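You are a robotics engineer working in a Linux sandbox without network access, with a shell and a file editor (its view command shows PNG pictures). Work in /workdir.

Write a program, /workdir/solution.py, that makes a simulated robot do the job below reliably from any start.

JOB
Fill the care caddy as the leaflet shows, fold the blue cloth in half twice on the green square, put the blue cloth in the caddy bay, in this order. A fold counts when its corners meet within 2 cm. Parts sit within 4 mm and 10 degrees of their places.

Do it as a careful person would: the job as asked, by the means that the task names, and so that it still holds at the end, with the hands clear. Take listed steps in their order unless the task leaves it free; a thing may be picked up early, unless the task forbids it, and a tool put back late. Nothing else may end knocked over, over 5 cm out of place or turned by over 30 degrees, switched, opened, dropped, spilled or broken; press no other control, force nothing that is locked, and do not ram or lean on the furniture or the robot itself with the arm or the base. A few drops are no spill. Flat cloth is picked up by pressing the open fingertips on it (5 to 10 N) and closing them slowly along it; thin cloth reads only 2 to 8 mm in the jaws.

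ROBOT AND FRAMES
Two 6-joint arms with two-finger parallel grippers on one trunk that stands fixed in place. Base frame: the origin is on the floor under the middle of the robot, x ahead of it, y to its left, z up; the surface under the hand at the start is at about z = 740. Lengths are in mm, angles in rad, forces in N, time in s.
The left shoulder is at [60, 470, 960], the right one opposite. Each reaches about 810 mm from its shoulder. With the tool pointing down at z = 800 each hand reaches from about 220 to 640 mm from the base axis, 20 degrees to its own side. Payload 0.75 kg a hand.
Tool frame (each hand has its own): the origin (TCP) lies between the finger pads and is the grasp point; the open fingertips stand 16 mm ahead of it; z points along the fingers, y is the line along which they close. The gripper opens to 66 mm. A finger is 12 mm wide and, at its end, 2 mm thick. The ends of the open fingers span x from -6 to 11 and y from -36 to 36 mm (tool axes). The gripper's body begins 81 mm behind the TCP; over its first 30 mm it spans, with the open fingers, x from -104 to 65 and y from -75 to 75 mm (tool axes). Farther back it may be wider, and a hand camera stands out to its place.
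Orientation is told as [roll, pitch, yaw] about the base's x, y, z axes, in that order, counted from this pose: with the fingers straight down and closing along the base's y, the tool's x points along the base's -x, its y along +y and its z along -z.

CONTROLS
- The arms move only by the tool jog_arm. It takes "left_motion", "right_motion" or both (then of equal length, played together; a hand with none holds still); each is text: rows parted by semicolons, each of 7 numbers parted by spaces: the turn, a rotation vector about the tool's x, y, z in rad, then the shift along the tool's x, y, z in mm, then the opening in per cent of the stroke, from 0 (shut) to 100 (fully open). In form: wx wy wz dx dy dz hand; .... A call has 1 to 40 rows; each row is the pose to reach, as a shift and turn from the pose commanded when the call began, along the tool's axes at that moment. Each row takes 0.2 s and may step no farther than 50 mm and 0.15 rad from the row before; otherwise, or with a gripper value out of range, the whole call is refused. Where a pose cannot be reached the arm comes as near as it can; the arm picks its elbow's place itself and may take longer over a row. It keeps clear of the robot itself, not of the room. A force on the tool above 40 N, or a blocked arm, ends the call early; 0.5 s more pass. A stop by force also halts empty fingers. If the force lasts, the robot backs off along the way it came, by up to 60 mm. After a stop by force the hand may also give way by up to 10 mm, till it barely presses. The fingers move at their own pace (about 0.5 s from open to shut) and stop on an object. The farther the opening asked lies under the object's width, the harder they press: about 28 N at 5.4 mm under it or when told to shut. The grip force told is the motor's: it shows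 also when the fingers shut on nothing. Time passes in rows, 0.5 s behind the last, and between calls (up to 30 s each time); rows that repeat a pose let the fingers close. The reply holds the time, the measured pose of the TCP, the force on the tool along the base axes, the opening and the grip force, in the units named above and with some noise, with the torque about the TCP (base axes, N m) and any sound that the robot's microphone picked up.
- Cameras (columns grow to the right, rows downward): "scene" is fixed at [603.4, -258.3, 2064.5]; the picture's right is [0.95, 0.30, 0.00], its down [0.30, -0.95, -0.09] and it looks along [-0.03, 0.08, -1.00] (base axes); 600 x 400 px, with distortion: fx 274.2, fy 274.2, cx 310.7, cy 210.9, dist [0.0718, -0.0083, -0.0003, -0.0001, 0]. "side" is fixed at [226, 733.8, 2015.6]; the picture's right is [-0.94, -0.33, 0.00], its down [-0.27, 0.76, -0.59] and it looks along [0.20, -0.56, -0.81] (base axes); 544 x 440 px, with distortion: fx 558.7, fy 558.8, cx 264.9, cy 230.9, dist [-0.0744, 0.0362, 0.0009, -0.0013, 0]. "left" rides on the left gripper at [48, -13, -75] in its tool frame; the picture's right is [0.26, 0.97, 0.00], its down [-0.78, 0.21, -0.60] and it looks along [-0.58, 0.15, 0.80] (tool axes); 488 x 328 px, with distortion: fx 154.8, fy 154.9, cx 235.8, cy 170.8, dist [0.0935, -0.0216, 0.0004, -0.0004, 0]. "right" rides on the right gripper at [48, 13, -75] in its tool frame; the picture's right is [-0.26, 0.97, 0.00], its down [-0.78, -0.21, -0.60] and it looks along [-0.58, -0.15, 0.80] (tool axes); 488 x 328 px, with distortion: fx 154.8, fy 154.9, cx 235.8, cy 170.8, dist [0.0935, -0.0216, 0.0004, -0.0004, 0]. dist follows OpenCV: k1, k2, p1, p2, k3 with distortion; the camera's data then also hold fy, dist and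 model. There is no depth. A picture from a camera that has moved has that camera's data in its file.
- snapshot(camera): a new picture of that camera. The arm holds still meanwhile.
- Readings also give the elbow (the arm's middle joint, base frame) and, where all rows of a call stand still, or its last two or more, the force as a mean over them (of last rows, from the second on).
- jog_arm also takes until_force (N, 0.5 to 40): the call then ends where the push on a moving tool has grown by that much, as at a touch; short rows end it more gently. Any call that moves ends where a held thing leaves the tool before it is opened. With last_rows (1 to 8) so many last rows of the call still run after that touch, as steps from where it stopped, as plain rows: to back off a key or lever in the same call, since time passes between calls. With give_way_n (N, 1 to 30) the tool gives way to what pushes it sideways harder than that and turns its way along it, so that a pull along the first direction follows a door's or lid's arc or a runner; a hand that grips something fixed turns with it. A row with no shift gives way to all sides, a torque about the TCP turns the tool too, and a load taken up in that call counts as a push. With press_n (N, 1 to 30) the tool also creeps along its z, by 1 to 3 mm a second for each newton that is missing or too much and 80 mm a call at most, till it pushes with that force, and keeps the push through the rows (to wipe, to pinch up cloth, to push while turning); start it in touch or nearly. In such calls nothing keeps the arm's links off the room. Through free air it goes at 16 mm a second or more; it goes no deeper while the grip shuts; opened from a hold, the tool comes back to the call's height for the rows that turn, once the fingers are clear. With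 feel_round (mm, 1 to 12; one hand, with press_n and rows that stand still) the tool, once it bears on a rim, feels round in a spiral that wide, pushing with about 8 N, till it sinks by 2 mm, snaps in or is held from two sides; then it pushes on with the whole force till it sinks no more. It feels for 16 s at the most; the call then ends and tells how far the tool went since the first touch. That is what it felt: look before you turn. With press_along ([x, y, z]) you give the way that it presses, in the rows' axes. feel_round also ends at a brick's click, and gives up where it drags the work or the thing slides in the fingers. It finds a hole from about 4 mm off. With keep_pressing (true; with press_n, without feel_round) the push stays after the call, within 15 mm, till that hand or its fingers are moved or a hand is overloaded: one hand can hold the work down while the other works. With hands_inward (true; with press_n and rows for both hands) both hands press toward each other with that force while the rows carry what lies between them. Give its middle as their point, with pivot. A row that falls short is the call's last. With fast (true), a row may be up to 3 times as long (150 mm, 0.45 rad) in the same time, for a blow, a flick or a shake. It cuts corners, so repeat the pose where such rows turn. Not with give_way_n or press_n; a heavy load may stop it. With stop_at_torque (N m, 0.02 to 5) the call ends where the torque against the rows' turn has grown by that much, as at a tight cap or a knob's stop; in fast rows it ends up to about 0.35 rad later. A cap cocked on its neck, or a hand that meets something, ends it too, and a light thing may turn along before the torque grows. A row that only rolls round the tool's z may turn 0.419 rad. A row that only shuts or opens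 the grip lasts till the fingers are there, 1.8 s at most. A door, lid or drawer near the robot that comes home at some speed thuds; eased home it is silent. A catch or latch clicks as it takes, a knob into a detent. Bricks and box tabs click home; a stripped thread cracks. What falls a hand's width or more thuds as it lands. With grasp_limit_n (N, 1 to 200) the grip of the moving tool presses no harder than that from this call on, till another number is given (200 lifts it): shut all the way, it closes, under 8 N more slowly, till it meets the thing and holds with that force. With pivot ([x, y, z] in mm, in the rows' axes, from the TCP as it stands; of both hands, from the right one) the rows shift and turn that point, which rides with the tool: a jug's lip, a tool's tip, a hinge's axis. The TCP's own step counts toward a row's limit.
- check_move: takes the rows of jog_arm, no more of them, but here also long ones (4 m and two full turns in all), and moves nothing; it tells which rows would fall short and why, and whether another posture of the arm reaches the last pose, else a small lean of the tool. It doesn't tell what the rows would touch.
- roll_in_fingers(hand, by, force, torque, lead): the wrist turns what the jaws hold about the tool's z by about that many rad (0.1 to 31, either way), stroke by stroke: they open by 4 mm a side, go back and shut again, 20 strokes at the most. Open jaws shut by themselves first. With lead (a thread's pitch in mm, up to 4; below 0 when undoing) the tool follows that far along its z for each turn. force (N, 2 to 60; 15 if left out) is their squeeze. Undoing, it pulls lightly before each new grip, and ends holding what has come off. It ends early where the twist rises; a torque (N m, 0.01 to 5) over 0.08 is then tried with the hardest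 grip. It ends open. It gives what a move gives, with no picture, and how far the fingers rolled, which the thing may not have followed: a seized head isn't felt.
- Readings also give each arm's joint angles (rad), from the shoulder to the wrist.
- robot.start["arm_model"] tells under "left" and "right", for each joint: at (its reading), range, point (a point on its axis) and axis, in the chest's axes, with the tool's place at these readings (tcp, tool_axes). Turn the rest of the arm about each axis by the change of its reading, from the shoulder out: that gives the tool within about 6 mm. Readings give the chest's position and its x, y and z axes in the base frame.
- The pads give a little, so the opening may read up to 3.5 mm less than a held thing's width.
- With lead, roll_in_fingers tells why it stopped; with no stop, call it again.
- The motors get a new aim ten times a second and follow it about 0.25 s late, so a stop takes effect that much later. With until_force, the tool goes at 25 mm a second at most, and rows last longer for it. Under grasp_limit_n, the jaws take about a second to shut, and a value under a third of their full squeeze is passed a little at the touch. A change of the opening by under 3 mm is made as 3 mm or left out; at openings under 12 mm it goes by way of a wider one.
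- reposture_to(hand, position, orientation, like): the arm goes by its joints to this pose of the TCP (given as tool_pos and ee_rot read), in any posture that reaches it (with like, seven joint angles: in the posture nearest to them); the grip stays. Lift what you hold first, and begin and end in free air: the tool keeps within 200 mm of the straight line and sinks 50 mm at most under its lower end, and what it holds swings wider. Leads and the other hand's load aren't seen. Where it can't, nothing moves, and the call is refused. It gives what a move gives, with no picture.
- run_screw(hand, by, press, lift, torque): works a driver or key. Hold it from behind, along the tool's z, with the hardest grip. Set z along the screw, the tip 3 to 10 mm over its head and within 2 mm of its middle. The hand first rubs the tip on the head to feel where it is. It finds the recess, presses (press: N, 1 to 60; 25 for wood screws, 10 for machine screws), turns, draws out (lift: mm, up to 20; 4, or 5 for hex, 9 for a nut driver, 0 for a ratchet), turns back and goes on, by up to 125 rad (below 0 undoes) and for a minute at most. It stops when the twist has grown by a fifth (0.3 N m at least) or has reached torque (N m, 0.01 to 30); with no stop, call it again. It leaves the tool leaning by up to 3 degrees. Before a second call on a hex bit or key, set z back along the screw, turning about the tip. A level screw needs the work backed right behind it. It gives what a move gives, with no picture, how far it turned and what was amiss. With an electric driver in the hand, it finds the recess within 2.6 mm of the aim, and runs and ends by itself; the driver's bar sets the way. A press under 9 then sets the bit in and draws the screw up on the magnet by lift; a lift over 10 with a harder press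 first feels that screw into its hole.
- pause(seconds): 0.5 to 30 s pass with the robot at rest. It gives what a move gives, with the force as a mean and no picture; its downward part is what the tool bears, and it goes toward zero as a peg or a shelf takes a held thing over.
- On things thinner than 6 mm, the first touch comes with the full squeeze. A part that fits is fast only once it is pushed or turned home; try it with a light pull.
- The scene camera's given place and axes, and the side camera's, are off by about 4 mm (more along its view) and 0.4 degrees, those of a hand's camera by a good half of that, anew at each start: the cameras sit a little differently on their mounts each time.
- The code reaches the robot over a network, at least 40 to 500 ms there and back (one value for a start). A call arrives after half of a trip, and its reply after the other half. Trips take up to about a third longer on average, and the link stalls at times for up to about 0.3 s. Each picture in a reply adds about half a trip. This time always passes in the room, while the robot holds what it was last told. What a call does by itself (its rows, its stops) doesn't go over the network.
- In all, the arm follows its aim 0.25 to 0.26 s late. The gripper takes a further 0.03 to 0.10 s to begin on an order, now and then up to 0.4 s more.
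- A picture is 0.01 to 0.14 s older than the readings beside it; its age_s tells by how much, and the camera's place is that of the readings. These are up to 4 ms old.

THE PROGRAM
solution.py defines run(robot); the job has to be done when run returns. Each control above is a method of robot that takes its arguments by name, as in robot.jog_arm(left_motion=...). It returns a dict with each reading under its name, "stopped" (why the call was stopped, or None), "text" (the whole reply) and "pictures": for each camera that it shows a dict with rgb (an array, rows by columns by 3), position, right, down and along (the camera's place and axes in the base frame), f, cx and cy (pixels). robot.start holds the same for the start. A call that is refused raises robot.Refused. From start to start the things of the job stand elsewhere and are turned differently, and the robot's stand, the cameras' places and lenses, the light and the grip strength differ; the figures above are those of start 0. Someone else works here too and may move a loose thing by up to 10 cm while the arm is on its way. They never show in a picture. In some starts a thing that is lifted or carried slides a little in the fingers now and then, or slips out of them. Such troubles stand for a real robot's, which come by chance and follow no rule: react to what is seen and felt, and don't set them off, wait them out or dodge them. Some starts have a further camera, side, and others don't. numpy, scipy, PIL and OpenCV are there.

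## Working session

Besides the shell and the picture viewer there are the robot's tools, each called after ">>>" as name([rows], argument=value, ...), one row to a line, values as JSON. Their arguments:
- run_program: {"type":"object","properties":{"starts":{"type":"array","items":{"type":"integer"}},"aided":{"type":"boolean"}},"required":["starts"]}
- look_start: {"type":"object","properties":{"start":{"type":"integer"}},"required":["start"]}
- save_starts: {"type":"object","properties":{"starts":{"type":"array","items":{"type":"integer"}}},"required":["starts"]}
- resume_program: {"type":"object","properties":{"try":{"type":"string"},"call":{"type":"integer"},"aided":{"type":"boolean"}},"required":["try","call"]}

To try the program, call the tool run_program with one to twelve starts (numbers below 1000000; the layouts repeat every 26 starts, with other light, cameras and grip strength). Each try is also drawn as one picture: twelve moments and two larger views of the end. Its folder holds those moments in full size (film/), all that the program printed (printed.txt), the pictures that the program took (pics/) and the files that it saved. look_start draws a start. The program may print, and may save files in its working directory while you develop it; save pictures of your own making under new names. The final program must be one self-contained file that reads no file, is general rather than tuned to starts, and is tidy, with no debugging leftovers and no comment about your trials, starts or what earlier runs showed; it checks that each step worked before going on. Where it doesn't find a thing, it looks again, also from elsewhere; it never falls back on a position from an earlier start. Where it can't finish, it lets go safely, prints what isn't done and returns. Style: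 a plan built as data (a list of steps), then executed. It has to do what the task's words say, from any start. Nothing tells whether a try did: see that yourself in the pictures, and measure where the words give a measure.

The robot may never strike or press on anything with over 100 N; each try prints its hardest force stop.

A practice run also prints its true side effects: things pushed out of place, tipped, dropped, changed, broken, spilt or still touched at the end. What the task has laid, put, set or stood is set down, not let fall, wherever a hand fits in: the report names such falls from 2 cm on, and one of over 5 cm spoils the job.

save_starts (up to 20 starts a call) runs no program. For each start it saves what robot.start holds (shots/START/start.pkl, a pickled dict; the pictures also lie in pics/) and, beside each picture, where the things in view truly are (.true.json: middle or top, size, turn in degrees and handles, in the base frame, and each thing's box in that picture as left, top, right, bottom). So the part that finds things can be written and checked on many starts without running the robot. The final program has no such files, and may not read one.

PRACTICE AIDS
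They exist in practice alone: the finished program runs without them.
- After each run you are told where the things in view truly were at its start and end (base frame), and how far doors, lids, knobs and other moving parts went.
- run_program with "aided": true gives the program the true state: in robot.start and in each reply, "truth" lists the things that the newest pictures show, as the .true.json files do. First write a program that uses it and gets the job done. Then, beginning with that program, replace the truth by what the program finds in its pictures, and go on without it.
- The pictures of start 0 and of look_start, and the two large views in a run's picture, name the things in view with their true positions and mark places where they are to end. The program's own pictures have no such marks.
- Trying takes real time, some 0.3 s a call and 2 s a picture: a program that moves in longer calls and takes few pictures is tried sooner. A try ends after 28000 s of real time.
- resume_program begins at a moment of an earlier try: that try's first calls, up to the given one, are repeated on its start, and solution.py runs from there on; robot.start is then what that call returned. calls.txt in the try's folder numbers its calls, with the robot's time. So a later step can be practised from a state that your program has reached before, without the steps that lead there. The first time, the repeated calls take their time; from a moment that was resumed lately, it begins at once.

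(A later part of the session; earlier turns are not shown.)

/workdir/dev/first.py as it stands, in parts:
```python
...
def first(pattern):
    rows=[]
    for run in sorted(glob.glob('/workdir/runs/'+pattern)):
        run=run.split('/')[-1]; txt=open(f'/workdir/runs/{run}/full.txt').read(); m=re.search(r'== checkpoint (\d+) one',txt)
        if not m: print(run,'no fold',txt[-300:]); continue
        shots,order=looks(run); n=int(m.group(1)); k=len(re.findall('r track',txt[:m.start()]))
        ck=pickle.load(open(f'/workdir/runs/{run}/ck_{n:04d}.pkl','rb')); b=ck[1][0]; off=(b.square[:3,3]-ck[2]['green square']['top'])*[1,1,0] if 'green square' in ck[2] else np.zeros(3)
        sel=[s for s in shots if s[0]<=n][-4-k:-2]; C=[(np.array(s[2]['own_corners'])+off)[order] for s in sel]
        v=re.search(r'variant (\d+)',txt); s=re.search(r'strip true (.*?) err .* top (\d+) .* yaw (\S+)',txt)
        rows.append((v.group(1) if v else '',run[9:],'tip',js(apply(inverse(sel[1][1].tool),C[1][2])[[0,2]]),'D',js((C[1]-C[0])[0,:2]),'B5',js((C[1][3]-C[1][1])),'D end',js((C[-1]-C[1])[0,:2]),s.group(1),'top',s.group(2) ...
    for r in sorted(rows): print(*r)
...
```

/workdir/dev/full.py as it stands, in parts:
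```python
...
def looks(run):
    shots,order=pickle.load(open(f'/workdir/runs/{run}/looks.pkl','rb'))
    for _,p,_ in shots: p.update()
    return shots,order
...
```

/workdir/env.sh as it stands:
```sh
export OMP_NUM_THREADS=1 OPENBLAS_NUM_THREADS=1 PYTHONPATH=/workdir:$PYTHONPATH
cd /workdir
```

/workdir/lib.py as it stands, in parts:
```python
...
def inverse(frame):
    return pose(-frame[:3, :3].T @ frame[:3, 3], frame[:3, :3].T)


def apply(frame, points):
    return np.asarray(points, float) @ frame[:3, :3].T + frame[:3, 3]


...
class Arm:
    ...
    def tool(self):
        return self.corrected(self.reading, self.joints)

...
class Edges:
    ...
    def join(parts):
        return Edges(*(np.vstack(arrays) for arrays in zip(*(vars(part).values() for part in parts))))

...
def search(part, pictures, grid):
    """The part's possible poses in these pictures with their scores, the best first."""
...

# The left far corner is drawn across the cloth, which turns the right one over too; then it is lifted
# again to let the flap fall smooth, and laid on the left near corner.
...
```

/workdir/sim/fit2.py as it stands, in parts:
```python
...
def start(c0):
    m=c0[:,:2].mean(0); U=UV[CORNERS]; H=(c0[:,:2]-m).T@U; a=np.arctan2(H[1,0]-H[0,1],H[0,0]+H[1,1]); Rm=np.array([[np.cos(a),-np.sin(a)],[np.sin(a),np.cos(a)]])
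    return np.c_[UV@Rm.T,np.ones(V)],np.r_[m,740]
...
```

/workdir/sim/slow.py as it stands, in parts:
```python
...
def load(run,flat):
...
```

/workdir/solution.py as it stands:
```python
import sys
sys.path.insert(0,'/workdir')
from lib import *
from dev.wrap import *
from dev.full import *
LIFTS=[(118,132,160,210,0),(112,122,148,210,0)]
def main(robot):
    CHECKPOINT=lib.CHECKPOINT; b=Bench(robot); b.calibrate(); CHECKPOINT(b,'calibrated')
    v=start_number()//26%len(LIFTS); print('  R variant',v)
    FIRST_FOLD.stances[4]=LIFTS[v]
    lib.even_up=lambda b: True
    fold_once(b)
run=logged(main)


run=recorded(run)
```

```bash
cd /workdir && cat src/70_cloth_sight.py dev/full.py
```

```text
# ---------------------------------------------------------------- the cloth and how it is seen

CLOTH = 281.0                     # the side of the open cloth
LEFT, RIGHT = 0, 1
ACROSS, INWARD = np.arange(-56, 57, 2.0), np.arange(-60, 110, 1.0)     # the map of a corner: its rows and columns
EDGE_STEPS = np.arange(-2, 9)     # by how many columns an edge may go inward from one row to the next


@dataclass
class Cloth:
    """Its near corners, which stay below, and its far ones, which are folded onto them; the left one comes first."""
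    lower: np.ndarray
    upper: np.ndarray
    skew: float = -5.0            # by how much the crease's middle lies to the left of the lower corners' middle
    doubts: tuple = (3.0, 3.0)    # by how much the lower corners may be off
    tip: np.ndarray = None        # the outermost point at the two right corners

    @property
    def middle(self):
        return on_table(np.mean([self.lower, self.upper], (0, 1)))

    def frame(self, side):
        """The frame of a lower corner: x runs towards the crease, y towards the other side."""
        leftward = flat(self.lower[LEFT] - self.lower[RIGHT])
        return pose(on_table(self.lower[side]), np.c_[np.cross(leftward, UP), leftward * (1 if side == RIGHT else -1), UP])

    def gap(self, side):
        return apply(inverse(self.frame(side)), self.upper[side])[:2]


def blueness(rgb):
    """About 0.11 for the cloth and not over 0 for the rest, in light and in shade."""
    red, green, blue = np.moveaxis(rgb, -1, 0)
    return np.minimum(blue - green, 2 * (green - red)) / (red + green + blue + 0.02)


def cloth_evidence(pictures, grid):
    """For each point, 1 where the cloth shows, -1 where something else does and 0 where it is out of sight."""
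    votes = 0
    for picture in pictures:
        pixels = picture.pixels(grid)
        votes += np.where(blueness(picture.sample(picture.rgb, pixels)) > 0.045, 1, -1) * picture.shows(pixels)
    return np.sign(votes)


def largest_patch(mask):
    patches, _ = ndimage.label(ndimage.binary_opening(mask))
    return patches == 1 + np.argmax(np.bincount(patches.ravel(), minlength=2)[1:])


def cloth_points(pictures, around, reach, height):
    """The points of the largest patch of cloth near a place, taken to lie at this height over the table."""
    grid = table_grid(around[0] + reach * np.array([-1, 1]), around[1] + reach * np.array([-1, 1]), 2.0, TABLE + height)
    return grid[largest_patch(cloth_evidence(pictures, grid) > 0)]


def fit_corner(frame, pictures, length, doubt):
    """The frame of a corner near this one, with the cloth towards x and y, and the share of its edges that show there."""
    places = np.arange(6, length, 4.0)[:, None]
    edges = Edges.join([Edges.of(places * along, along, -inward, "blue") for along, inward in (np.eye(3)[:2], np.eye(3)[1::-1])])
    return fit(lambda eye: edges, frame, pictures, (doubt, doubt, 0, 0, 0, 4), (10, 6, 4, 2.5, 1.5))


def outermost(picture, frame):
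    """The point of the cloth that juts out farthest near a corner's frame; None if that is hidden."""
    inward = unit(frame[:3, 0] + frame[:3, 1])
    along, across = np.mgrid[-38:39, -52:53]
    grid = on_table(frame[:3, 3], 1.5) + along[..., None] * inward + across[..., None] * np.cross(UP, inward)
    seen = cloth_evidence([picture], grid)
    cloth = largest_patch(seen > 0)
    if cloth.sum() < 60:
        return None
    first = along[cloth].min()
    tip = cloth & (along < first + 5)
    if first < -34 or np.abs(across[tip]).max() > 50 or np.mean(seen[ndimage.binary_dilation(tip, iterations=3)] == 0) > 0.1:
        return None
    return grid[tip].mean(0) - inward * (along[tip].mean() - first + 2.5)


def open_cloth(pictures, grid):
    """The cloth that lies open in these pictures, and how much of it does."""
    square, score = best_square(cloth_evidence(pictures, grid), grid, CLOTH / 2)
    if score < 0.45:
        return None, 0.0
    corners, shares = [], []
    for x, y in ((-1, 1), (-1, -1), (1, 1), (1, -1)):
        guess = square @ pose([x * CLOTH / 2, y * CLOTH / 2, 1], np.diag([-x, -y, 1.0]))
        seen, share = fit_corner(guess, pictures, 110, 6)
        corners.append((seen if share > 0.4 else guess)[:3, 3])
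        shares.append(share)
    return Cloth(*np.reshape(corners, (2, 2, 3))), min(shares)


def corner_map(picture, corner, inward):
    """In each row of a corner's map, where the cloth begins; and for each cell, how plainly an edge shows on the cloth."""
    across = np.arange(ACROSS[0], ACROSS[-1] + 1)[:, None, None] * np.cross(UP, inward)
    pixels = picture.pixels(corner + across + INWARD[:, None] * inward)
    rgb = picture.sample(picture.rgb, pixels)
    cloth = ndimage.binary_opening((blueness(ndimage.gaussian_filter(rgb, (0.7, 0.7, 0))) > 0.04) & picture.shows(pixels))
    inner = ndimage.binary_erosion(cloth, iterations=2, border_value=1)
    if inner.sum() < 500:
        raise Trouble("the cloth's corner is not where it was")
    nearest = ndimage.distance_transform_edt(~inner, return_distances=False, return_indices=True)
    shade = np.log(rgb.sum(-1) + 0.05)[tuple(nearest)]
    a, b, aa, ab, bb = (ndimage.gaussian_filter(shade, 1.1, order) for order in ((1, 0), (0, 1), (2, 0), (1, 1), (0, 2)))
    line = (aa + bb) / 2 + np.hypot((aa - bb) / 2, ab) + 0.2 * np.hypot(a, b)
    line = np.where(inner, np.clip(line / (np.median(line[inner]) + 0.004) - 1.6, -1, 1.5), -0.3)
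    outline = np.where(cloth.any(1), INWARD[cloth.argmax(1)] - 2, INWARD[-1])
    return outline[::2], ndimage.maximum_filter1d(line, 2, 0)[::2]


def cheapest_edges(cost):
    """For each cell, the cost of the best edge from there to the first row, and a function that gives its columns."""
    total, steps = cost.copy(), np.zeros(cost.shape, int)
    reached = np.clip(np.arange(len(INWARD)) + EDGE_STEPS[:, None], 0, len(INWARD) - 1)
    for row in range(1, len(cost)):
        options = total[row - 1][reached] + (0.07 * np.abs(EDGE_STEPS - 2) ** 1.5 + 0.6 * (EDGE_STEPS < 0))[:, None]
        total[row] += options.min(0)
        steps[row] = np.take_along_axis(reached, options.argmin(0)[None], 0)[0]

    def columns(row, column):
        return columns(row - 1, steps[row, column]) + [column] if row else [column]
    return total, columns


def unlikely(misses):
    """The cost of misses, told in their usual size; now and then one is much greater."""
    return 2.5 * np.log1p(np.square(misses) / 4)


def corner_choices(picture, frame, doubt):
    """Places for the lower of two corners near a frame, a few for the upper one, and the cost of each pair.

    The upper layer's edges follow the outline or a dark line; the lower layer has to account for the rest of the outline.
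    """
    corner, inward = frame[:3, 3] + 2 * UP, unit(frame[:3, 0] + frame[:3, 1])
    axes = np.array([np.cross(UP, inward), inward])
    outline, line = corner_map(picture, corner, inward)
    depth = INWARD - outline[:, None]
    cost = np.where(depth < -1, 3.0, np.where(depth < 2.7, -0.25, -line)) * np.exp(-0.5 * (ACROSS / 45) ** 2)[:, None]
    (first, first_columns), (last, last_columns) = cheapest_edges(cost), cheapest_edges(cost[::-1])
    tips = first + last[::-1] - cost + 0.5 * (ACROSS[:, None] ** 2 + INWARD ** 2) / doubt ** 2

    places = np.reshape(np.meshgrid(*[np.arange(-24, 25, 1.5)] * 2), (2, -1)).T
    slants, run = np.arange(-15, 16, 3.0), ACROSS - places[:, 0, None, None]
    miss = (places[:, 1, None, None] + np.abs(run) * np.tan(np.radians(45 + slants))[:, None] - outline) / (1.2 + 0.036 * np.abs(run))
    misfit = np.array([run < 0, run >= 0]) * miss ** 2 / (1 + miss ** 2) * np.exp(-0.5 * (ACROSS / 21) ** 2)
    protrusion, shortfall = 2.25 * np.sum(misfit * (miss < 0), -1) + 0.5 * (slants / 7) ** 2, 0.5 * misfit * (miss > 0)

    uppers, costs = [], []
    for row, column in sorted(np.argwhere(tips == ndimage.minimum_filter(tips, (7, 13))), key=lambda cell: tips[tuple(cell)])[:6]:
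        edge = INWARD[first_columns(row, column) + last_columns(len(ACROSS) - 1 - row, column)[-2::-1]]
        uppers.append((ACROSS[row], INWARD[column] - 1.5))
        costs.append(tips[row, column] + np.min(protrusion + shortfall @ np.clip((edge - outline - 2) / 2, 0, 1), -1).sum(0))
    return corner + (places + (0, 1)) @ axes, corner + np.array(uppers) @ axes, np.array(costs)


def crease_of(points, frame):
    """How far the strip reaches along its right corner's x at seven places from left to right, and the y of its middle there."""
    local = apply(inverse(frame), points)
    places = np.linspace(CLOTH - 25, 25, 7)
    depths = np.array([local[np.abs(local[:, 1] - place) < 3, 0].max(initial=0) for place in places])
    band = local[np.abs(local[:, 0] - np.interp(-local[:, 1], -places, depths) + 20) < 6, 1]
    return depths, (band.min() + band.max()) / 2 if len(band) else CLOTH / 2


def folded_strip(cloth, choices, depths, middle):
    """The cloth, folded once, that best agrees with the choices for its corners, with its crease and with what was expected."""
    back, sides = inverse(cloth.frame(RIGHT)), []
    for expected, doubt, (lowers, uppers, costs), depth in zip(apply(back, cloth.lower), cloth.doubts, choices, depths[[0, -1]]):
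        x, y = (apply(back, lowers) - expected)[:, :2].T
        costs = costs + unlikely((2 * depth - x - expected[0] - apply(back, uppers)[:, :1] - 272) / 7)
        sides.append((x, y, costs.min(0) + 1.5 * unlikely(np.hypot(x, y) / doubt), costs.argmin(0)))
    (left_x, left_y, left_cost), (right_x, right_y, right_cost) = np.array(sides[LEFT][:3])[..., None], sides[RIGHT][:3]
    skew = middle - (norm(cloth.lower[LEFT] - cloth.lower[RIGHT]) + left_y + right_y) / 2 + 0.4 * (left_x - right_x)
    total = left_cost + right_cost + unlikely((skew - cloth.skew) / 4) + unlikely((left_y - right_y) / 4)
    best = np.unravel_index(total.argmin(), total.shape)
    return Cloth(np.array([choices[side][0][best[side]] for side in (LEFT, RIGHT)]),
                 np.array([choices[side][1][sides[side][3][best[side]]] for side in (LEFT, RIGHT)]), (skew[best] + cloth.skew) / 2)


@dataclass
class Stack:
    """The cloth folded twice, by its outline: x of its frame runs from the loose corners to the folded one."""
    frame: np.ndarray
    sides: np.ndarray
    fullness: float
    folded_corner: np.ndarray

    @staticmethod
    def of(points, diagonal):
        """The stack that these points show, its diagonal having about that bearing."""
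        if len(points) < 1000:
            raise Trouble("the folded cloth is not where it was")
        middle, sides, angle = cv2.minAreaRect(np.float32(points[:, :2]))
        frame = flat_pose(*middle, np.radians(wound_near(angle + 45, diagonal, 90)))
        along = apply(inverse(frame), points)[:, 0]
        tip = points[along > along.max() - 10].mean(0)
        tip += frame[:3, 0] * (along.max() - apply(inverse(frame), tip)[0])
        return Stack(frame, np.array(sides), 4 * len(points) / np.prod(sides), on_table(tip))

    @property
    def tidy(self):
        return self.sides.max() < 180 and self.sides.min() > 110 and self.fullness > 0.75


"""Hooks that log the finished program's estimates against the truth (aided runs only)."""
from dev.view import *
import lib,pickle,os,glob
from dev.fold import enh,ri
from dev.filllib import errors,final,NAMES
lib.DEBUG=lambda *a:None
S=dict(order=None,shots=[])
def offset(b): return (b.square[:3,3]-b.robot.truth['green square']['top'])*[1,1,0]
def corners(b): return np.array(b.robot.truth['blue cloth']['own_corners'])+offset(b)
def true_cloth(b):
    c=corners(b)[S['order']]; return Cloth(c[:2].copy(),c[2:].copy())
def js(a): return str(ri(a)).replace(' ','')
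def note(b,tag,*more):
    if 'blue cloth' not in b.robot.truth: return
    c=corners(b); k=b.cloth; t=b.robot.truth['blue cloth']
    if tag.startswith('open'):
        S['order']=[int(np.argmin(np.linalg.norm(c-q,axis=1))) for q in np.vstack([k.lower,k.upper])]
        print('  R',tag,'err',js((np.vstack([k.lower,k.upper])-c[S['order']])[:,:2]),'top',t['top_z']-TABLE)
    elif tag=='strip':
        T=true_cloth(b); print('  R strip true A',js(T.gap(0)),'B',js(T.gap(1)),'seen',js(k.gap(0)),js(k.gap(1)),'err',js((np.vstack([k.upper,k.lower])-np.vstack([T.upper,T.lower]))[:,:2]),'DC %.0f top %.0f'%(norm(T.lower[0]-T.lower[1]),t['top_z']-TABLE),js(more[0]),'yaw %.0f'%bearing(T.frame(1)[:3,0]))
    elif tag.startswith('track'):
        T=true_cloth(b); print('  r',tag,'prior',js((more[1][:3,3]-T.lower[more[0]])[:2]),'err',js((k.lower-T.lower)[:,:2]),'gap',js(T.gap(more[0])),'top %.0f'%(t['top_z']-TABLE))
    elif tag.startswith('place'):
        T=true_cloth(b); print('  r',tag,'err',js(apply(inverse(more[0]),(T.lower[1]+T.upper[1])/2)[:2]*-1),'in hand AD',js(([T.upper[0],T.lower[0]]-apply(b.right.tool,TIP))@more[0][:3,:3]))
    elif tag=='stack':
        d=c[:,None]-c[None]; o=c[S['order']]; bay=lib.bay_frame(b)[:3,3]
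        print('  R stack spread %.0f/%.0f'%(np.linalg.norm(d[...,:2],axis=2).max(),np.linalg.norm(d,axis=2).max()),'DCAB',js(o-on_table(o[[1,3]].mean(0))),'top %.0f open %s'%(t['top_z']-TABLE,t['lies_open']),'from bay',js((np.mean(t['corners'],0)+offset(b)-bay)[:2]))
lib.NOTE=note
def checkpoint(b,name):
    pickle.dump(S['order'],open('order.pkl','wb')); b.robot.checkpoint((b,S['order']),name)
lib.CHECKPOINT=checkpoint
lib.REPORT=lambda b: b.robot.truth and print('  survey',errors(b))
_look=Arm.look
def look(arm):
    p=_look(arm); t=arm.robot.truth.get('blue cloth'); S['shots'].append((len(arm.robot.log)+arm.robot.base,p,t)); return p
Arm.look=look
def start_number(): return int(os.getcwd().split('start')[-1])
def restore(robot,run,name,which=-1):
    import re
    d=f'/workdir/runs/{run:03d}_start{start_number()}'; n=[int(m) for m in re.findall(rf'== checkpoint (\d+) .*{name}',open(d+'/full.txt').read())][which]
    b,S['order']=robot.restore(f'{d}/ck_{n:04d}.pkl'); b.robot=b.left.robot=b.right.robot=robot; return b
def logged(f):
    def run(robot):
        try: f(robot)
        finally:
            for _,p,_ in S['shots']: p.rgb=None
            pickle.dump((S['shots'],S['order']),open('looks.pkl','wb'))
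    return run
def looks(run):
    shots,order=pickle.load(open(f'/workdir/runs/{run}/looks.pkl','rb'))
    for _,p,_ in shots: p.update()
    return shots,order
def results(pattern,also=()):
    for l in sorted(glob.glob('/workdir/runs/'+pattern),key=lambda r:int(r.split('_start')[1])):
        print('==',l.split('_start')[1]); print('\n'.join(t.strip()[2*t.startswith('  R'):] for t in open(l+'/full.txt') if t.startswith(('  R',*also)) or 'Error' in t or 'Refused' in t or 'Trouble' in t or t.startswith(('Stopped','looking','the '))))
```

```bash
cd /workdir && . ./env.sh && cat > /tmp/f1.py <<'E'
from dev.full import *
import sys,re
rows=[]
for run in sorted(glob.glob('/workdir/runs/10[1-5]_*')):
    run=run.split('/')[-1]
    try:
        txt=open(f'/workdir/runs/{run}/full.txt').read(); m=re.search(r'== checkpoint (\d+) one',txt)
        if not m: continue
        shots,order=looks(run); n=int(m.group(1)); k=len(re.findall('r track',txt[:m.start()]))
        ck=pickle.load(open(f'/workdir/runs/{run}/ck_{n:04d}.pkl','rb')); b=ck[1][0]; off=(b.square[:3,3]-ck[2]['green square']['top'])*[1,1,0]
        sel=[s for s in shots if s[0]<=n][-4-k:-2]; C=[(np.array(s[2]['own_corners'])+off)[order] for s in sel]
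        v=re.search(r'variant (\d+)',txt); s=re.search(r'strip true (.*?) seen .* top (\d+) .* yaw (\S+)',txt)
        tips=[apply(inverse(sel[j][1].tool),C[j][2]) for j in range(1,k+1)]
        w=re.search(r'pinch width (\S+)',txt[txt.rfind('far corner',0,m.start()):]).group(1)
        rows.append((int(s.group(2)),run,v.group(1) if v else '-','k',k,'tip',' '.join(js(t) for t in tips[::3]),'w',w,'toolx',js(100*sel[0][1].tool[:2,0]),'A0',js(C[0][2][:2]),'Az %.0f'%(C[0][2][2]-TABLE),'order',''.join(map(str,order)),s.group(1),'top',s.group(2),'yaw',s.group(3)))
    except Exception as e: print(run,repr(e))
for r in sorted(rows): print(*r[1:])
E
python /tmp/f1.py
```

```text
102_start112 0 k 4 tip [5,1,7] [6,0,8] w 2.3 toolx [67,-74] A0 [633,-328] Az 3 order 0132 A [14,5] B [6,3] top 16 yaw 9
102_start122 0 k 4 tip [6,-1,10] [7,0,9] w 2.0 toolx [71,-70] A0 [604,-322] Az 3 order 0132 A [13,6] B [4,2] top 16 yaw 7
103_start79 3 k 4 tip [3,-1,6] [2,-2,7] w 2.0 toolx [75,-67] A0 [595,-310] Az 3 order 0132 A [17,6] B [1,8] top 16 yaw 9
103_start85 3 k 4 tip [-4,0,5] [-4,0,5] w 1.5 toolx [70,-72] A0 [621,-328] Az 3 order 0132 A [10,7] B [8,-6] top 17 yaw 0
104_start156 - k 4 tip [-3,1,2] [-3,0,2] w 1.6 toolx [71,-70] A0 [603,-318] Az 3 order 0132 A [16,2] B [3,3] top 17 yaw 1
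102_start138 1 k 4 tip [5,1,8] [5,0,9] w 1.8 toolx [68,-74] A0 [629,-329] Az 3 order 0132 A [12,7] B [2,1] top 18 yaw 1
103_start76 2 k 4 tip [-5,1,6] [-3,1,5] w 1.8 toolx [70,-71] A0 [609,-323] Az 3 order 0132 A [12,7] B [7,-6] top 18 yaw 1
104_start159 - k 4 tip [1,0,7] [-1,-1,7] w 2.1 toolx [65,-76] A0 [624,-393] Az 3 order 0132 A [12,3] B [1,3] top 18 yaw -2
104_start165 - k 4 tip [-3,0,-5] [-2,0,-5] w 1.8 toolx [72,-70] A0 [608,-313] Az 3 order 0132 A [-1,-6] B [-32,12] top 18 yaw 1
104_start170 - k 4 tip [2,1,9] [3,0,9] w 2.2 toolx [75,-67] A0 [597,-310] Az 3 order 0132 A [4,7] B [0,-7] top 18 yaw 4
102_start137 1 k 4 tip [2,1,4] [2,0,4] w 2.2 toolx [69,-73] A0 [625,-330] Az 3 order 0132 A [7,6] B [-2,3] top 19 yaw -1
103_start60 2 k 4 tip [5,2,7] [6,0,7] w 1.8 toolx [67,-74] A0 [632,-327] Az 3 order 0132 A [6,6] B [-1,-3] top 19 yaw -1
103_start96 3 k 4 tip [3,-2,8] [2,-1,6] w 1.9 toolx [73,-69] A0 [602,-318] Az 3 order 0132 A [8,8] B [1,-3] top 19 yaw 1
102_start105 0 k 4 tip [2,0,9] [2,-1,10] w 1.9 toolx [76,-66] A0 [592,-317] Az 3 order 0132 A [11,11] B [19,-8] top 20 yaw 9
103_start83 3 k 4 tip [6,0,7] [6,0,6] w 2.0 toolx [67,-74] A0 [625,-327] Az 3 order 0132 A [4,3] B [-11,2] top 20 yaw -2
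104_start168 - k 4 tip [12,0,4] [11,0,3] w 1.9 toolx [67,-74] A0 [619,-338] Az 3 order 0132 A [17,12] B [1,12] top 20 yaw 13
102_start154 1 k 4 tip [3,3,5] [5,2,5] w 2.2 toolx [71,-70] A0 [608,-319] Az 3 order 0132 A [4,2] B [-14,8] top 21 yaw 1
105_start216 0 k 4 tip [3,0,6] [3,-1,6] w 1.9 toolx [68,-73] A0 [635,-363] Az 3 order 0132 A [20,7] B [1,15] top 22 yaw 3
104_start158 - k 4 tip [10,-3,7] [10,-1,5] w 1.7 toolx [69,-73] A0 [610,-318] Az 3 order 0132 A [16,14] B [2,4] top 24 yaw 10
105_start209 0 k 4 tip [1,1,7] [1,0,7] w 1.9 toolx [72,-69] A0 [610,-325] Az 3 order 0132 A [21,6] B [0,18] top 24 yaw 4
103_start86 3 k 4 tip [9,0,4] [10,-1,5] w 1.8 toolx [69,-72] A0 [622,-328] Az 3 order 0132 A [18,15] B [5,12] top 25 yaw 9
104_start169 - k 4 tip [4,2,7] [6,1,6] w 2.4 toolx [70,-71] A0 [610,-320] Az 3 order 0132 A [4,9] B [-2,-5] top 26 yaw -2
104_start175 - k 4 tip [6,-1,5] [5,-1,5] w 1.6 toolx [65,-76] A0 [637,-372] Az 3 order 0132 A [17,16] B [3,13] top 26 yaw 7
105_start226 0 k 4 tip [4,-1,-4] [3,1,-5] w 2.0 toolx [71,-70] A0 [606,-322] Az 3 order 0132 A [22,7] B [1,20] top 26 yaw 7
105_start190 1 k 4 tip [4,2,6] [5,1,6] w 2.1 toolx [68,-73] A0 [631,-357] Az 3 order 0132 A [21,12] B [1,21] top 29 yaw 2
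105_start206 1 k 4 tip [5,4,-7] [8,2,-9] w 1.8 toolx [71,-70] A0 [604,-319] Az 3 order 0132 A [21,6] B [1,23] top 29 yaw 9
105_start215 0 k 4 tip [-6,2,-1] [-5,1,0] w 2.0 toolx [70,-71] A0 [620,-358] Az 3 order 0132 A [21,2] B [-28,15] top 29 yaw -4
105_start232 0 k 4 tip [1,0,-5] [3,0,-6] w 1.9 toolx [72,-70] A0 [605,-317] Az 8 order 0132 A [21,9] B [0,27] top 31 yaw 5
102_start135 1 k 4 tip [-1,-2,5] [-1,-1,4] w 1.9 toolx [68,-73] A0 [622,-325] Az 3 order 0132 A [17,1] B [-19,9] top 35 yaw -0
102_start148 1 k 4 tip [-5,-1,1] [-4,0,-1] w 1.8 toolx [73,-69] A0 [598,-315] Az 3 order 0132 A [32,-1] B [-18,13] top 35 yaw 9
105_start200 1 k 4 tip [-7,-1,2] [-7,0,2] w 2.0 toolx [73,-69] A0 [604,-318] Az 3 order 0132 A [11,4] B [-14,42] top 35 yaw -3
102_start131 1 k 4 tip [5,0,5] [5,-1,5] w 1.7 toolx [74,-67] A0 [596,-314] Az 3 order 0132 A [-13,31] B [1,12] top 37 yaw 5
105_start183 1 k 4 tip [-5,1,1] [-5,0,1] w 1.9 toolx [76,-65] A0 [591,-310] Az 3 order 0132 A [43,-7] B [-13,24] top 37 yaw 7
103_start102 3 k 4 tip [-8,2,1] [-5,1,0] w 1.9 toolx [71,-71] A0 [609,-321] Az 3 order 0132 A [25,-2] B [-19,12] top 38 yaw 4
105_start213 0 k 4 tip [-2,-2,4] [-2,-1,2] w 2.0 toolx [70,-72] A0 [618,-321] Az 3 order 0132 A [15,-3] B [-24,13] top 38 yaw -2
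103_start53 2 k 4 tip [3,3,6] [4,2,7] w 2.3 toolx [76,-65] A0 [588,-309] Az 3 order 0132 A [0,30] B [1,11] top 39 yaw 5
102_start109 0 k 4 tip [-10,-1,2] [-12,1,2] w 2.0 toolx [68,-74] A0 [622,-329] Az 3 order 0132 A [13,-2] B [-27,10] top 40 yaw -2
105_start189 1 k 4 tip [-2,1,2] [-2,0,3] w 2.0 toolx [69,-72] A0 [623,-350] Az 3 order 0132 A [35,8] B [-18,40] top 41 yaw 3
103_start57 2 k 4 tip [0,-2,4] [0,0,2] w 1.9 toolx [69,-72] A0 [622,-321] Az 3 order 0132 A [19,5] B [-13,1] top 43 yaw -2
103_start70 2 k 4 tip [2,-2,-3] [2,0,-6] w 1.7 toolx [71,-70] A0 [607,-321] Az 3 order 0132 A [14,18] B [29,18] top 48 yaw 0
103_start59 2 k 4 tip [7,0,2] [8,-1,2] w 1.8 toolx [68,-73] A0 [626,-334] Az 3 order 0132 A [16,20] B [35,16] top 52 yaw -1
105_start187 1 k 4 tip [-8,0,2] [-8,1,1] w 2.1 toolx [68,-74] A0 [626,-329] Az 3 order 0132 A [12,24] B [-14,65] top 55 yaw -5
```

```bash
cd /workdir && ls runs/105_start183 runs/105_start183/pics | head -50; tail -32 runs/105_start183/calls.txt | cut -c1-220; cat src/20_arm.py
```

```text
runs/105_start183:
calls.txt
ck_0039.pkl
ck_0082.pkl
film
film.png
full.txt
log.pkl
looks.pkl
order.pkl
pics
printed.txt
solution.py

runs/105_start183/pics:
000_left.json
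000_left.png
000_right.json
000_right.png
000_scene.json
000_scene.png
000_side.json
000_side.png
004_left.json
004_left.png
007_left.json
007_left.png
009_left.json
009_left.png
012_left.json
012_left.png
014_left.json
014_left.png
017_left.json
017_left.png
020_left.json
020_left.png
025_right.json
025_right.png
027_right.json
027_right.png
030_right.json
030_right.png
032_right.json
032_right.png
036_right.json
036_right.png
039_right.json
039_right.png
041_right.json
51 152.4 s jog_arm
52 152.6 s snapshot
53 154.3 s jog_arm
54 154.4 s snapshot
55 159.9 s jog_arm
56 162.0 s jog_arm
57 162.1 s snapshot
58 164.0 s jog_arm
59 166.2 s jog_arm
60 173.7 s jog_arm
61 180.7 s jog_arm
62 180.8 s snapshot
63 183.3 s jog_arm
64 183.5 s snapshot
65 185.3 s jog_arm
66 185.4 s snapshot
67 187.3 s jog_arm
68 188.1 s jog_arm
69 188.2 s snapshot
70 189.1 s jog_arm
71 190.6 s jog_arm
72 192.6 s jog_arm
73 194.5 s jog_arm
74 197.3 s jog_arm
75 197.4 s snapshot
76 200.0 s jog_arm
77 202.4 s jog_arm
78 202.5 s snapshot
79 204.5 s jog_arm
80 208.4 s jog_arm
81 210.2 s jog_arm
82 210.3 s snapshot
# ---------------------------------------------------------------- arms

UPPER_ARM, FOREARM, HAND = 305.85, 300.0, 199.7
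UPPER_ARM_RISE = 1.3748           # elevation of the upper arm at joint reading zero
STROKE = 66.0                     # opening of the gripper
JOINTS = [0, 1, 3, 4, 5, 6]       # the robot lists a seventh joint that does not move
SAG = np.radians([0.0, -0.22, -0.17, 0.0, 0.0, 0.0])        # how far a joint's aim has to lead it,
FRICTION = np.radians([0.17, 0.55, 0.3, 0.3, 0.2, 0.28])    # for its load and in the way it moves
AGILITY = np.radians([0.3, 0.07, 0.14, 0.8, 0.8, 0.8])      # how much of a fine correction each joint takes on
MAX_ROWS = 40


class Arm:
    """One arm: its kinematics, the errors of its readings, and its motions in true coordinates."""

    def __init__(self, robot, name):
        self.robot, self.name = robot, name
        self.sign = 1 if name == "right" else -1
        model = robot.start["arm_model"][name]
        self.shoulder = np.round(robot.start["chest position"], -1) + model["point"][1]
        self.limits = np.array(model["range"])[JOINTS]
        self.errors = np.zeros(15)      # joint offsets, shift of the base, shift and turn of the camera
        self.opening, self.snapped = STROKE, False
        self.drag = 4.0                 # what friction alone reads as an upward force while the tool sinks
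        self.white = white_of(robot.start["pictures"][name]["rgb"])
        self.take_readings(robot.start)
        self.command, self.doubt = self.reading, 0.2
        self.mount = self.told_mount = inverse(self.reading) @ camera_pose(robot.start["pictures"][name])

    def take_readings(self, reply):
        axes = Rotation.from_euler("xyz", reply[f"{self.name}_ee_rot"]).as_matrix() @ FINGERS_DOWN
        self.reading = pose(reply[f"{self.name}_tool_pos"], axes)
        self.joints = np.array(reply[f"{self.name}_joint angles"])[JOINTS]
        self.width = reply[f"{self.name}_gripper_width"]
        self.force = np.array(reply[f"{self.name}_contact_force"])
        self.reply = reply

    def forward(self, joints):
        """The pose of the tool of a faultless arm at these joint angles."""
        sign = self.sign
        axes = turn([0, 0, sign * joints[0]])
        wrist = self.shoulder + axes @ turn([0, joints[1] - UPPER_ARM_RISE, 0])[:, 0] * UPPER_ARM
        axes = axes @ turn([0, joints[1] + joints[2] - np.pi / 2, 0])
        wrist = wrist + axes[:, 0] * FOREARM
        axes = axes @ turn([sign * joints[3], 0, 0]) @ turn([0, joints[4] + np.pi / 2, 0])
        axes = axes @ turn([0, 0, sign * joints[5]])
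        return pose(wrist + axes[:, 2] * HAND, axes)

    def backward(self, tool):
        """The joint angles of a faultless arm for this pose, stretched out if it is too far."""
        wrist = tool[:3, 3] - HAND * tool[:3, 2] - self.shoulder
        heading = np.arctan2(wrist[1], wrist[0])
        span = np.clip(norm(wrist), 60, UPPER_ARM + FOREARM - 1)
        rise = np.arctan2(wrist[2], np.hypot(wrist[0], wrist[1]))
        upper = rise + np.arccos((UPPER_ARM ** 2 + span ** 2 - FOREARM ** 2) / (2 * UPPER_ARM * span))
        fore = rise - np.arccos((FOREARM ** 2 + span ** 2 - UPPER_ARM ** 2) / (2 * FOREARM * span))
        axes = turn([0, 0, heading]) @ turn([0, -fore, 0])
        along, side, above = axes.T @ tool[:3, 2]
        roll, pitch = np.arctan2(side, -above), np.arccos(np.clip(along, -1, 1))
        rest = (axes @ turn([roll, 0, 0]) @ turn([0, pitch + np.pi / 2, 0])).T @ tool[:3, 0]
        shoulder = UPPER_ARM_RISE - upper
        return np.array([self.sign * heading, shoulder, np.pi / 2 - shoulder - fore,
                         self.sign * roll, pitch, self.sign * np.arctan2(rest[1], rest[0])])

    def true_pose(self, joints, errors=None):
        errors = self.errors if errors is None else errors
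        return shifted(self.forward(joints + errors[:6]), errors[6:9])

    def corrected(self, reading, joints, errors=None):
        """Where the tool truly is when it is read at this pose."""
        return self.true_pose(joints, errors) @ inverse(self.forward(joints)) @ reading

    def true_mount(self, errors=None):
        errors = self.errors if errors is None else errors
        return pose(self.mount[:3, 3] + errors[9:12], turn(errors[12:15]) @ self.mount[:3, :3])

    def joints_for(self, tool):
        """The joint readings at which the tool truly has this pose."""
        return self.backward(shifted(tool, -self.errors[6:9])) - self.errors[:6]

    @property
    def tool(self):
        return self.corrected(self.reading, self.joints)

    def heading_to(self, point):
        return bearing(np.asarray(point)[:2] - self.shoulder[:2])

    def slack(self, tool):
        """How far this pose is inside the arm's comfortable range (mm, or as much at the joints)."""
        joints = self.joints_for(tool)
        span = norm(tool[:3, 3] - HAND * tool[:3, 2] - self.shoulder - self.errors[6:9])
        room = min(np.min(joints - self.limits[:, 0]), np.min(self.limits[:, 1] - joints)) - 0.1
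        wrist = min(joints[4] - 0.3, 2.2 - abs(joints[3]))
        return min(592 - span, 150 * min(room, wrist))

    def jog(self, path, openings=None, **options):
        """Send the arm through these joint readings, one for each row."""
        openings = [self.opening] * len(path) if openings is None else list(openings)
        for first in range(0, len(path), MAX_ROWS):
            rows, back = [], inverse(self.command)
            for joints, opening in zip(path[first:first + MAX_ROWS], openings[first:]):
                goal = self.forward(joints)
                step = back @ goal
                rows.append(" ".join(f"{v:.4f}" for v in
                                     (*turn_vector(step), *step[:3, 3], 100 * opening / STROKE)))
            self.take_readings(self.robot.jog_arm(**{f"{self.name}_motion": ";".join(rows)}, **options))
            self.opening = opening
            self.snapped |= any(sound in self.reply["text"] for sound in ("snap", "click"))
            # Rows count from the robot's own aim, which it moves untold when it halts or presses.
            halted = self.reply["stopped"] or "out of reach" in self.reply["text"]
            self.command = self.reading if halted else goal
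            if "press_n" in options and not halted:
                sunk = self.reading[2, 3] - 1.8 * options["press_n"] - goal[2, 3]
                along = goal[:3, :3] @ options.get("press_along", UP)
                self.command = shifted(goal, along * sunk / along[2])
            self.doubt = 1.0 if halted or "press_n" in options else self.doubt
            if halted:
                return False
        return True

    def aim(self):
        return self.backward(self.command)

    def free_move(self, way, speed):
        """A move through free air; how far it ends from its goal tells where the robot's aim has got to."""
        arrived = self.follow(way, speed)
        if arrived:
            miss = self.reading @ inverse(self.forward(way(1)))
            self.command = blend(self.command, miss @ self.command, self.doubt)
            self.doubt = max(self.doubt / (1 + self.doubt), 0.2)
        return arrived

    def follow(self, way, speed, keep_lead=False, **options):
        """Move along way(0..1), which gives joint readings, easing in and out."""
        shares = np.linspace(0, 1, 41)
        samples = [self.forward(way(s)) for s in shares]
        times = np.cumsum([0] + [max(norm(b[:3, 3] - a[:3, 3]) / min(speed * 0.2, 44),
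                                     norm(turn_vector(b @ inverse(a))) / 0.125, 1e-6)
                                 for a, b in zip(samples, samples[1:])])
        count = int(np.ceil(times[-1])) + 3
        pace = np.minimum(np.minimum(np.arange(1, count + 1), np.arange(count, 0, -1)) / 2.5, 1)
        first_lead, path = self.aim() - way(0), []
        for row, s in enumerate(np.interp(np.cumsum(pace) / pace.sum(), times / times[-1], shares)):
            moving = np.clip((way(s) - way(max(s - 0.1, 0))) / np.radians(0.1), -1, 1)
            taken_up = 0 if keep_lead else min((row + 1) / 4, 1)
            path.append(way(s) + (1 - taken_up) * first_lead + taken_up * (SAG + moving * FRICTION))
        return self.jog(path, **options)

    def arc(self, first, last):
        """The shortest way of the joints between two poses, lifted where it would dip under its ends."""
        start, goal, heights = self.joints_for(first), self.joints_for(last), (first[2, 3], last[2, 3])

        def way(s):
            between = self.true_pose(start + s * (goal - start))
            return self.joints_for(shifted(between, UP * max(np.interp(s, (0, 1), heights) - between[2, 3], 0)))
        return way

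    def swing(self, tool, speed=220):
        return self.free_move(self.arc(self.tool, tool), speed)

    def lift(self, height, speed=150):
        """Go straight up to a height."""
        tool = self.tool
        return self.free_move(lambda s: self.joints_for(shifted(tool, s * (height - tool[2, 3]) * UP)), speed)

    def trace(self, way, speed=150, **options):
        """Move the tool through the poses way(0..1), beginning where it is."""
        return self.follow(lambda s: self.joints_for(way(s)), speed, **options)

    def line(self, tool, speed=150, **options):
        start = self.tool
        return self.trace(lambda s: blend(start, tool, s), speed, **options)

    def creep(self, shift, speed=30, **options):
        """Go on by a short straight step with the joints loaded as they are."""
        return self.line(shifted(self.tool, shift), speed, keep_lead=True, **options)

    def miss(self, tool, point, allowed, at=None):
        """How far the tool is from a pose: a point of it seen from above, and its axes, in shares of what is allowed."""
        at = self.tool if at is None else at
        across, lean = allowed
        return np.r_[(apply(tool, point) - apply(at, point))[:2] / across,
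                     np.degrees(turn_vector(tool @ inverse(at))) / [lean, lean, 2.0]]

    def steer(self, tool, point, allowed, sink=0.0):
        """One step against the miss, and down by sink; the wrist, which sticks least, does the most."""
        here = self.true_pose(self.joints)
        slopes = np.array([self.miss(tool, point, allowed, here) -
                           self.miss(tool, point, allowed, self.true_pose(self.joints + 1e-3 * step))
                           for step in np.diag(AGILITY)]).T / 1e-3
        change = AGILITY * (slopes.T @ np.linalg.solve(slopes @ slopes.T + 0.1 * np.eye(5), self.miss(tool, point, allowed)))
        change *= 0.85 * min(1, np.radians(3) / np.abs(change).max())
        if sink:
            there = self.true_pose(self.joints + change)
            change = self.joints_for(shifted(there, (apply(here, point) - apply(there, point) - sink)[2] * UP)) - self.joints
        way = np.sign(change) * (np.abs(change) > np.radians(0.06))
        lead = self.aim() - self.joints
        return self.jog([self.aim() + change + way * np.clip(0.6 * FRICTION - way * (lead - SAG), 0, 1.5 * FRICTION)])

    def settle(self, tool, point, allowed, tries=6):
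        """Work off what friction leaves of the miss; allowed holds mm across and degrees of lean."""
        for _ in range(tries):
            miss = self.miss(tool, point, allowed)
            if max(norm(miss[:2]), norm(miss[2:4]), abs(miss[4])) < 1:
                return True
            self.steer(tool, point, allowed)
        return False

    def lower(self, tool, point, allowed, push=4.0, step=4.0):
        """Steer down to a pose in short steps, until it is reached, something snaps or it takes more than push (N)."""
        def gap():
            return (apply(self.tool, point) - apply(tool, point))[2]

        for _ in range(int(gap() / step + push / 2) + 6):
            before = gap()
            if before < 1.0 or self.snapped or not self.steer(tool, point, allowed, min(before, step)):
                return
            print("      step gap %.1f drag %.1f" % (gap(), self.drag), (apply(self.tool, point) - apply(tool, point))[:2], self.force)
            if before - gap() > 0.6 * step:
                self.drag += 0.25 * np.clip(self.force[2] - self.drag, -2, 2)
            elif self.force[2] > self.drag + push:
                return

    def set_opening(self, opening, rows=1, **options):
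        openings = np.linspace(self.opening, opening, rows + 1)[1:]
        return self.jog([self.aim()] * rows, openings, **options)

    def look(self):
        return Picture(self.robot.snapshot(camera=self.name)["pictures"][self.name], self)
```

```bash
cd /workdir && cat build.py src/25_gripper.py | head -150
```

```text
"""build.py [exp.py]: write lib.py (all of src); solution.py is the clean program, or a dev runner if an experiment is given."""
import sys,glob
src=''.join(open(f).read() for f in sorted(glob.glob('/workdir/src/*.py'))).rstrip()+'\n'
open('/workdir/lib.py','w').write(src)
if len(sys.argv)>1:
    src="import sys\nsys.path.insert(0,'/workdir')\nfrom lib import *\nfrom dev.wrap import *\n"+open(sys.argv[1]).read()+'\n\nrun=recorded(run)\n'
open('/workdir/solution.py','w').write(src)
# ---------------------------------------------------------------- the gripper's shape and what it must keep off

FINGERTIP = 16.0
FINGER_SECTIONS = np.array([      # in the tool frame: z, least x, greatest x, inner face, outer face
    (FINGERTIP, -4, 9, 0, 3), (-28, -17, 21, 2, 19), (-40, -23, 29, 3, 25), (-56, -25, 29, 4, 26),
    (-60, -19, 22, 4, 25), (-81, -19, 22, 4, 23)], float)


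def finger_corners(width, side):
    """The four corners of each cross-section of one finger."""
    return np.array([[(x, side * (width / 2 + y), z) for x in (low, high) for y in (inner, outer)]
                     for z, low, high, inner, outer in FINGER_SECTIONS])


def finger_mask(picture):
    """Where the fingers hide the room from their hand's camera."""
    mask = np.zeros(picture.size, np.uint8)
    for side in (-1, 1):
        sections = picture.pixels(apply(picture.tool, finger_corners(picture.width, side)))
        for pair in zip(sections, sections[1:]):
            cv2.fillConvexPoly(mask, cv2.convexHull(np.vstack(pair).round().astype(np.int32)), 255)
    return cv2.dilate(mask, np.ones((5, 5), np.uint8))


def box_points(*ranges, spacing=16):
    axes = [np.linspace(low, high, int((high - low) / spacing) + 2) for low, high in ranges]
    points = np.stack(np.meshgrid(*axes), -1).reshape(-1, 3)
    return points[np.any((points == points.min(0)) | (points == points.max(0)), 1)]


HAND_POINTS = np.vstack([box_points((-25, 27), (-75, 75), (-102, -81)),                 # rail
                         box_points((-40, 25), (-30, 30), (-200, -102), spacing=30),    # motor and wrist
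                         box_points((40, 65), (-24, 24), (-95, -70)),                   # camera
                         box_points((-108, -55), (-22, 22), (-140, -95), spacing=22)])  # bracket


def finger_points(width):
    """Points on the outer faces and the edges of both fingers."""
    points = []
    for side in (-1, 1):
        corners = finger_corners(width, side)
        corners = np.concatenate([corners, corners[:, 1::2].mean(1, keepdims=True)], 1)
        for first, second in zip(corners, corners[1:]):
            points += list(np.linspace(first, second, int((first[0, 2] - second[0, 2]) / 8) + 1, endpoint=False))
    return np.vstack(points)


@dataclass
class Block:
    """A box to keep off, or with round set an upright cylinder in its frame."""
    frame: np.ndarray
    half: tuple
    round: bool = False

    def distance(self, points):
        local = np.abs(apply(inverse(self.frame), points))
        if self.round:
            local = np.stack([np.hypot(local[..., 0], local[..., 1]), local[..., 2]], -1)
        beyond = local - self.half
        return np.linalg.norm(np.maximum(beyond, 0), axis=-1) + np.minimum(beyond.max(-1), 0)


def clearance(points, blocks):
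    return min(float(block.distance(points).min()) for block in blocks)


ROBOT_BLOCKS = [Block(pose([0, 0, 600]), (195, 700, 250)),
                *(Block(pose([60, y, 900]), (125, 130), round=True) for y in (470, -470))]
```

```bash
cd /workdir && . ./env.sh && cat dev/wrap.py | head -80; python - <<'E'
import pickle
L=pickle.load(open('runs/105_start183/log.pkl','rb')); print(type(L),len(L)); print(type(L[58]), L[58] if not isinstance(L[58],tuple) else [type(x) for x in L[58]])
print(str(L[58])[:1500])
E
```

```text
import pickle, time, sys, traceback, glob, os
import numpy as np
np.set_printoptions(linewidth=200,suppress=True,precision=1)
class Rec:
    def __init__(s,robot): s._r=robot; s.start=robot.start; s.Refused=robot.Refused; s.log=[]; s.base=0; s.truth={t['name']:t for t in robot.start.get('truth',[])}
    def __reduce__(s): return (dict,())
    def __getattr__(s,n):
        if n.startswith('_'): raise AttributeError(n)
        def call(**kw):
            r=getattr(s._r,n)(**kw); s.log.append((n,kw,r))
            for t in r.get('truth',[]) or []: s.truth[t['name']]=t
            extra=[l for l in r['text'].split('\n') if not l.startswith(('left_','right_','chest','clock','left joints','right joints','taken','stops so far'))]
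            if extra or r['stopped']: print('   [%d]'%(s.base+len(s.log)),r['stopped'],extra)
            return r
        return call
    def checkpoint(s,state,name=''):
        import lib
        n=s.base+len(s.log); print(f'== checkpoint {n} {name}')
        pickle.dump((n,state,s.truth,s.log[-1][2].get('clock')),open(f'ck_{n:04d}.pkl','wb'))
    def restore(s,path):
        s.base,state,s.truth,_=pickle.load(open(path,'rb')); return state
class Tee:
    """Everything goes to full.txt; only lines that are not indented (or all, with VERBOSE) go to the console."""
    def __init__(s,out): s.out=out; s.f=open('full.txt','w'); s.buf=''
    def write(s,t):
        s.f.write(t); s.f.flush(); s.buf+=t
        while '\n' in s.buf:
            l,s.buf=s.buf.split('\n',1)
            if VERBOSE[0] or not l.startswith((' ','==')) or l.startswith('  File'): s.out.write(l+'\n')
    def flush(s): s.out.flush()
VERBOSE=[False]
def recorded(f):
    def g(robot):
        r=Rec(robot); t=time.time(); out=sys.stdout; sys.stdout=Tee(out)
        try: f(r)
        except Exception: traceback.print_exc(file=sys.stdout)
        finally: pickle.dump((r.start,r.log),open('log.pkl','wb')); print(' calls %d wall %.0f cpu %.0f'%(len(r.log),time.time()-t,time.process_time())); sys.stdout=out
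    return g
<class 'tuple'> 2Traceback (most recent call last):
  File "<stdin>", line 2, in <module>
IndexError: tuple index out of range
```

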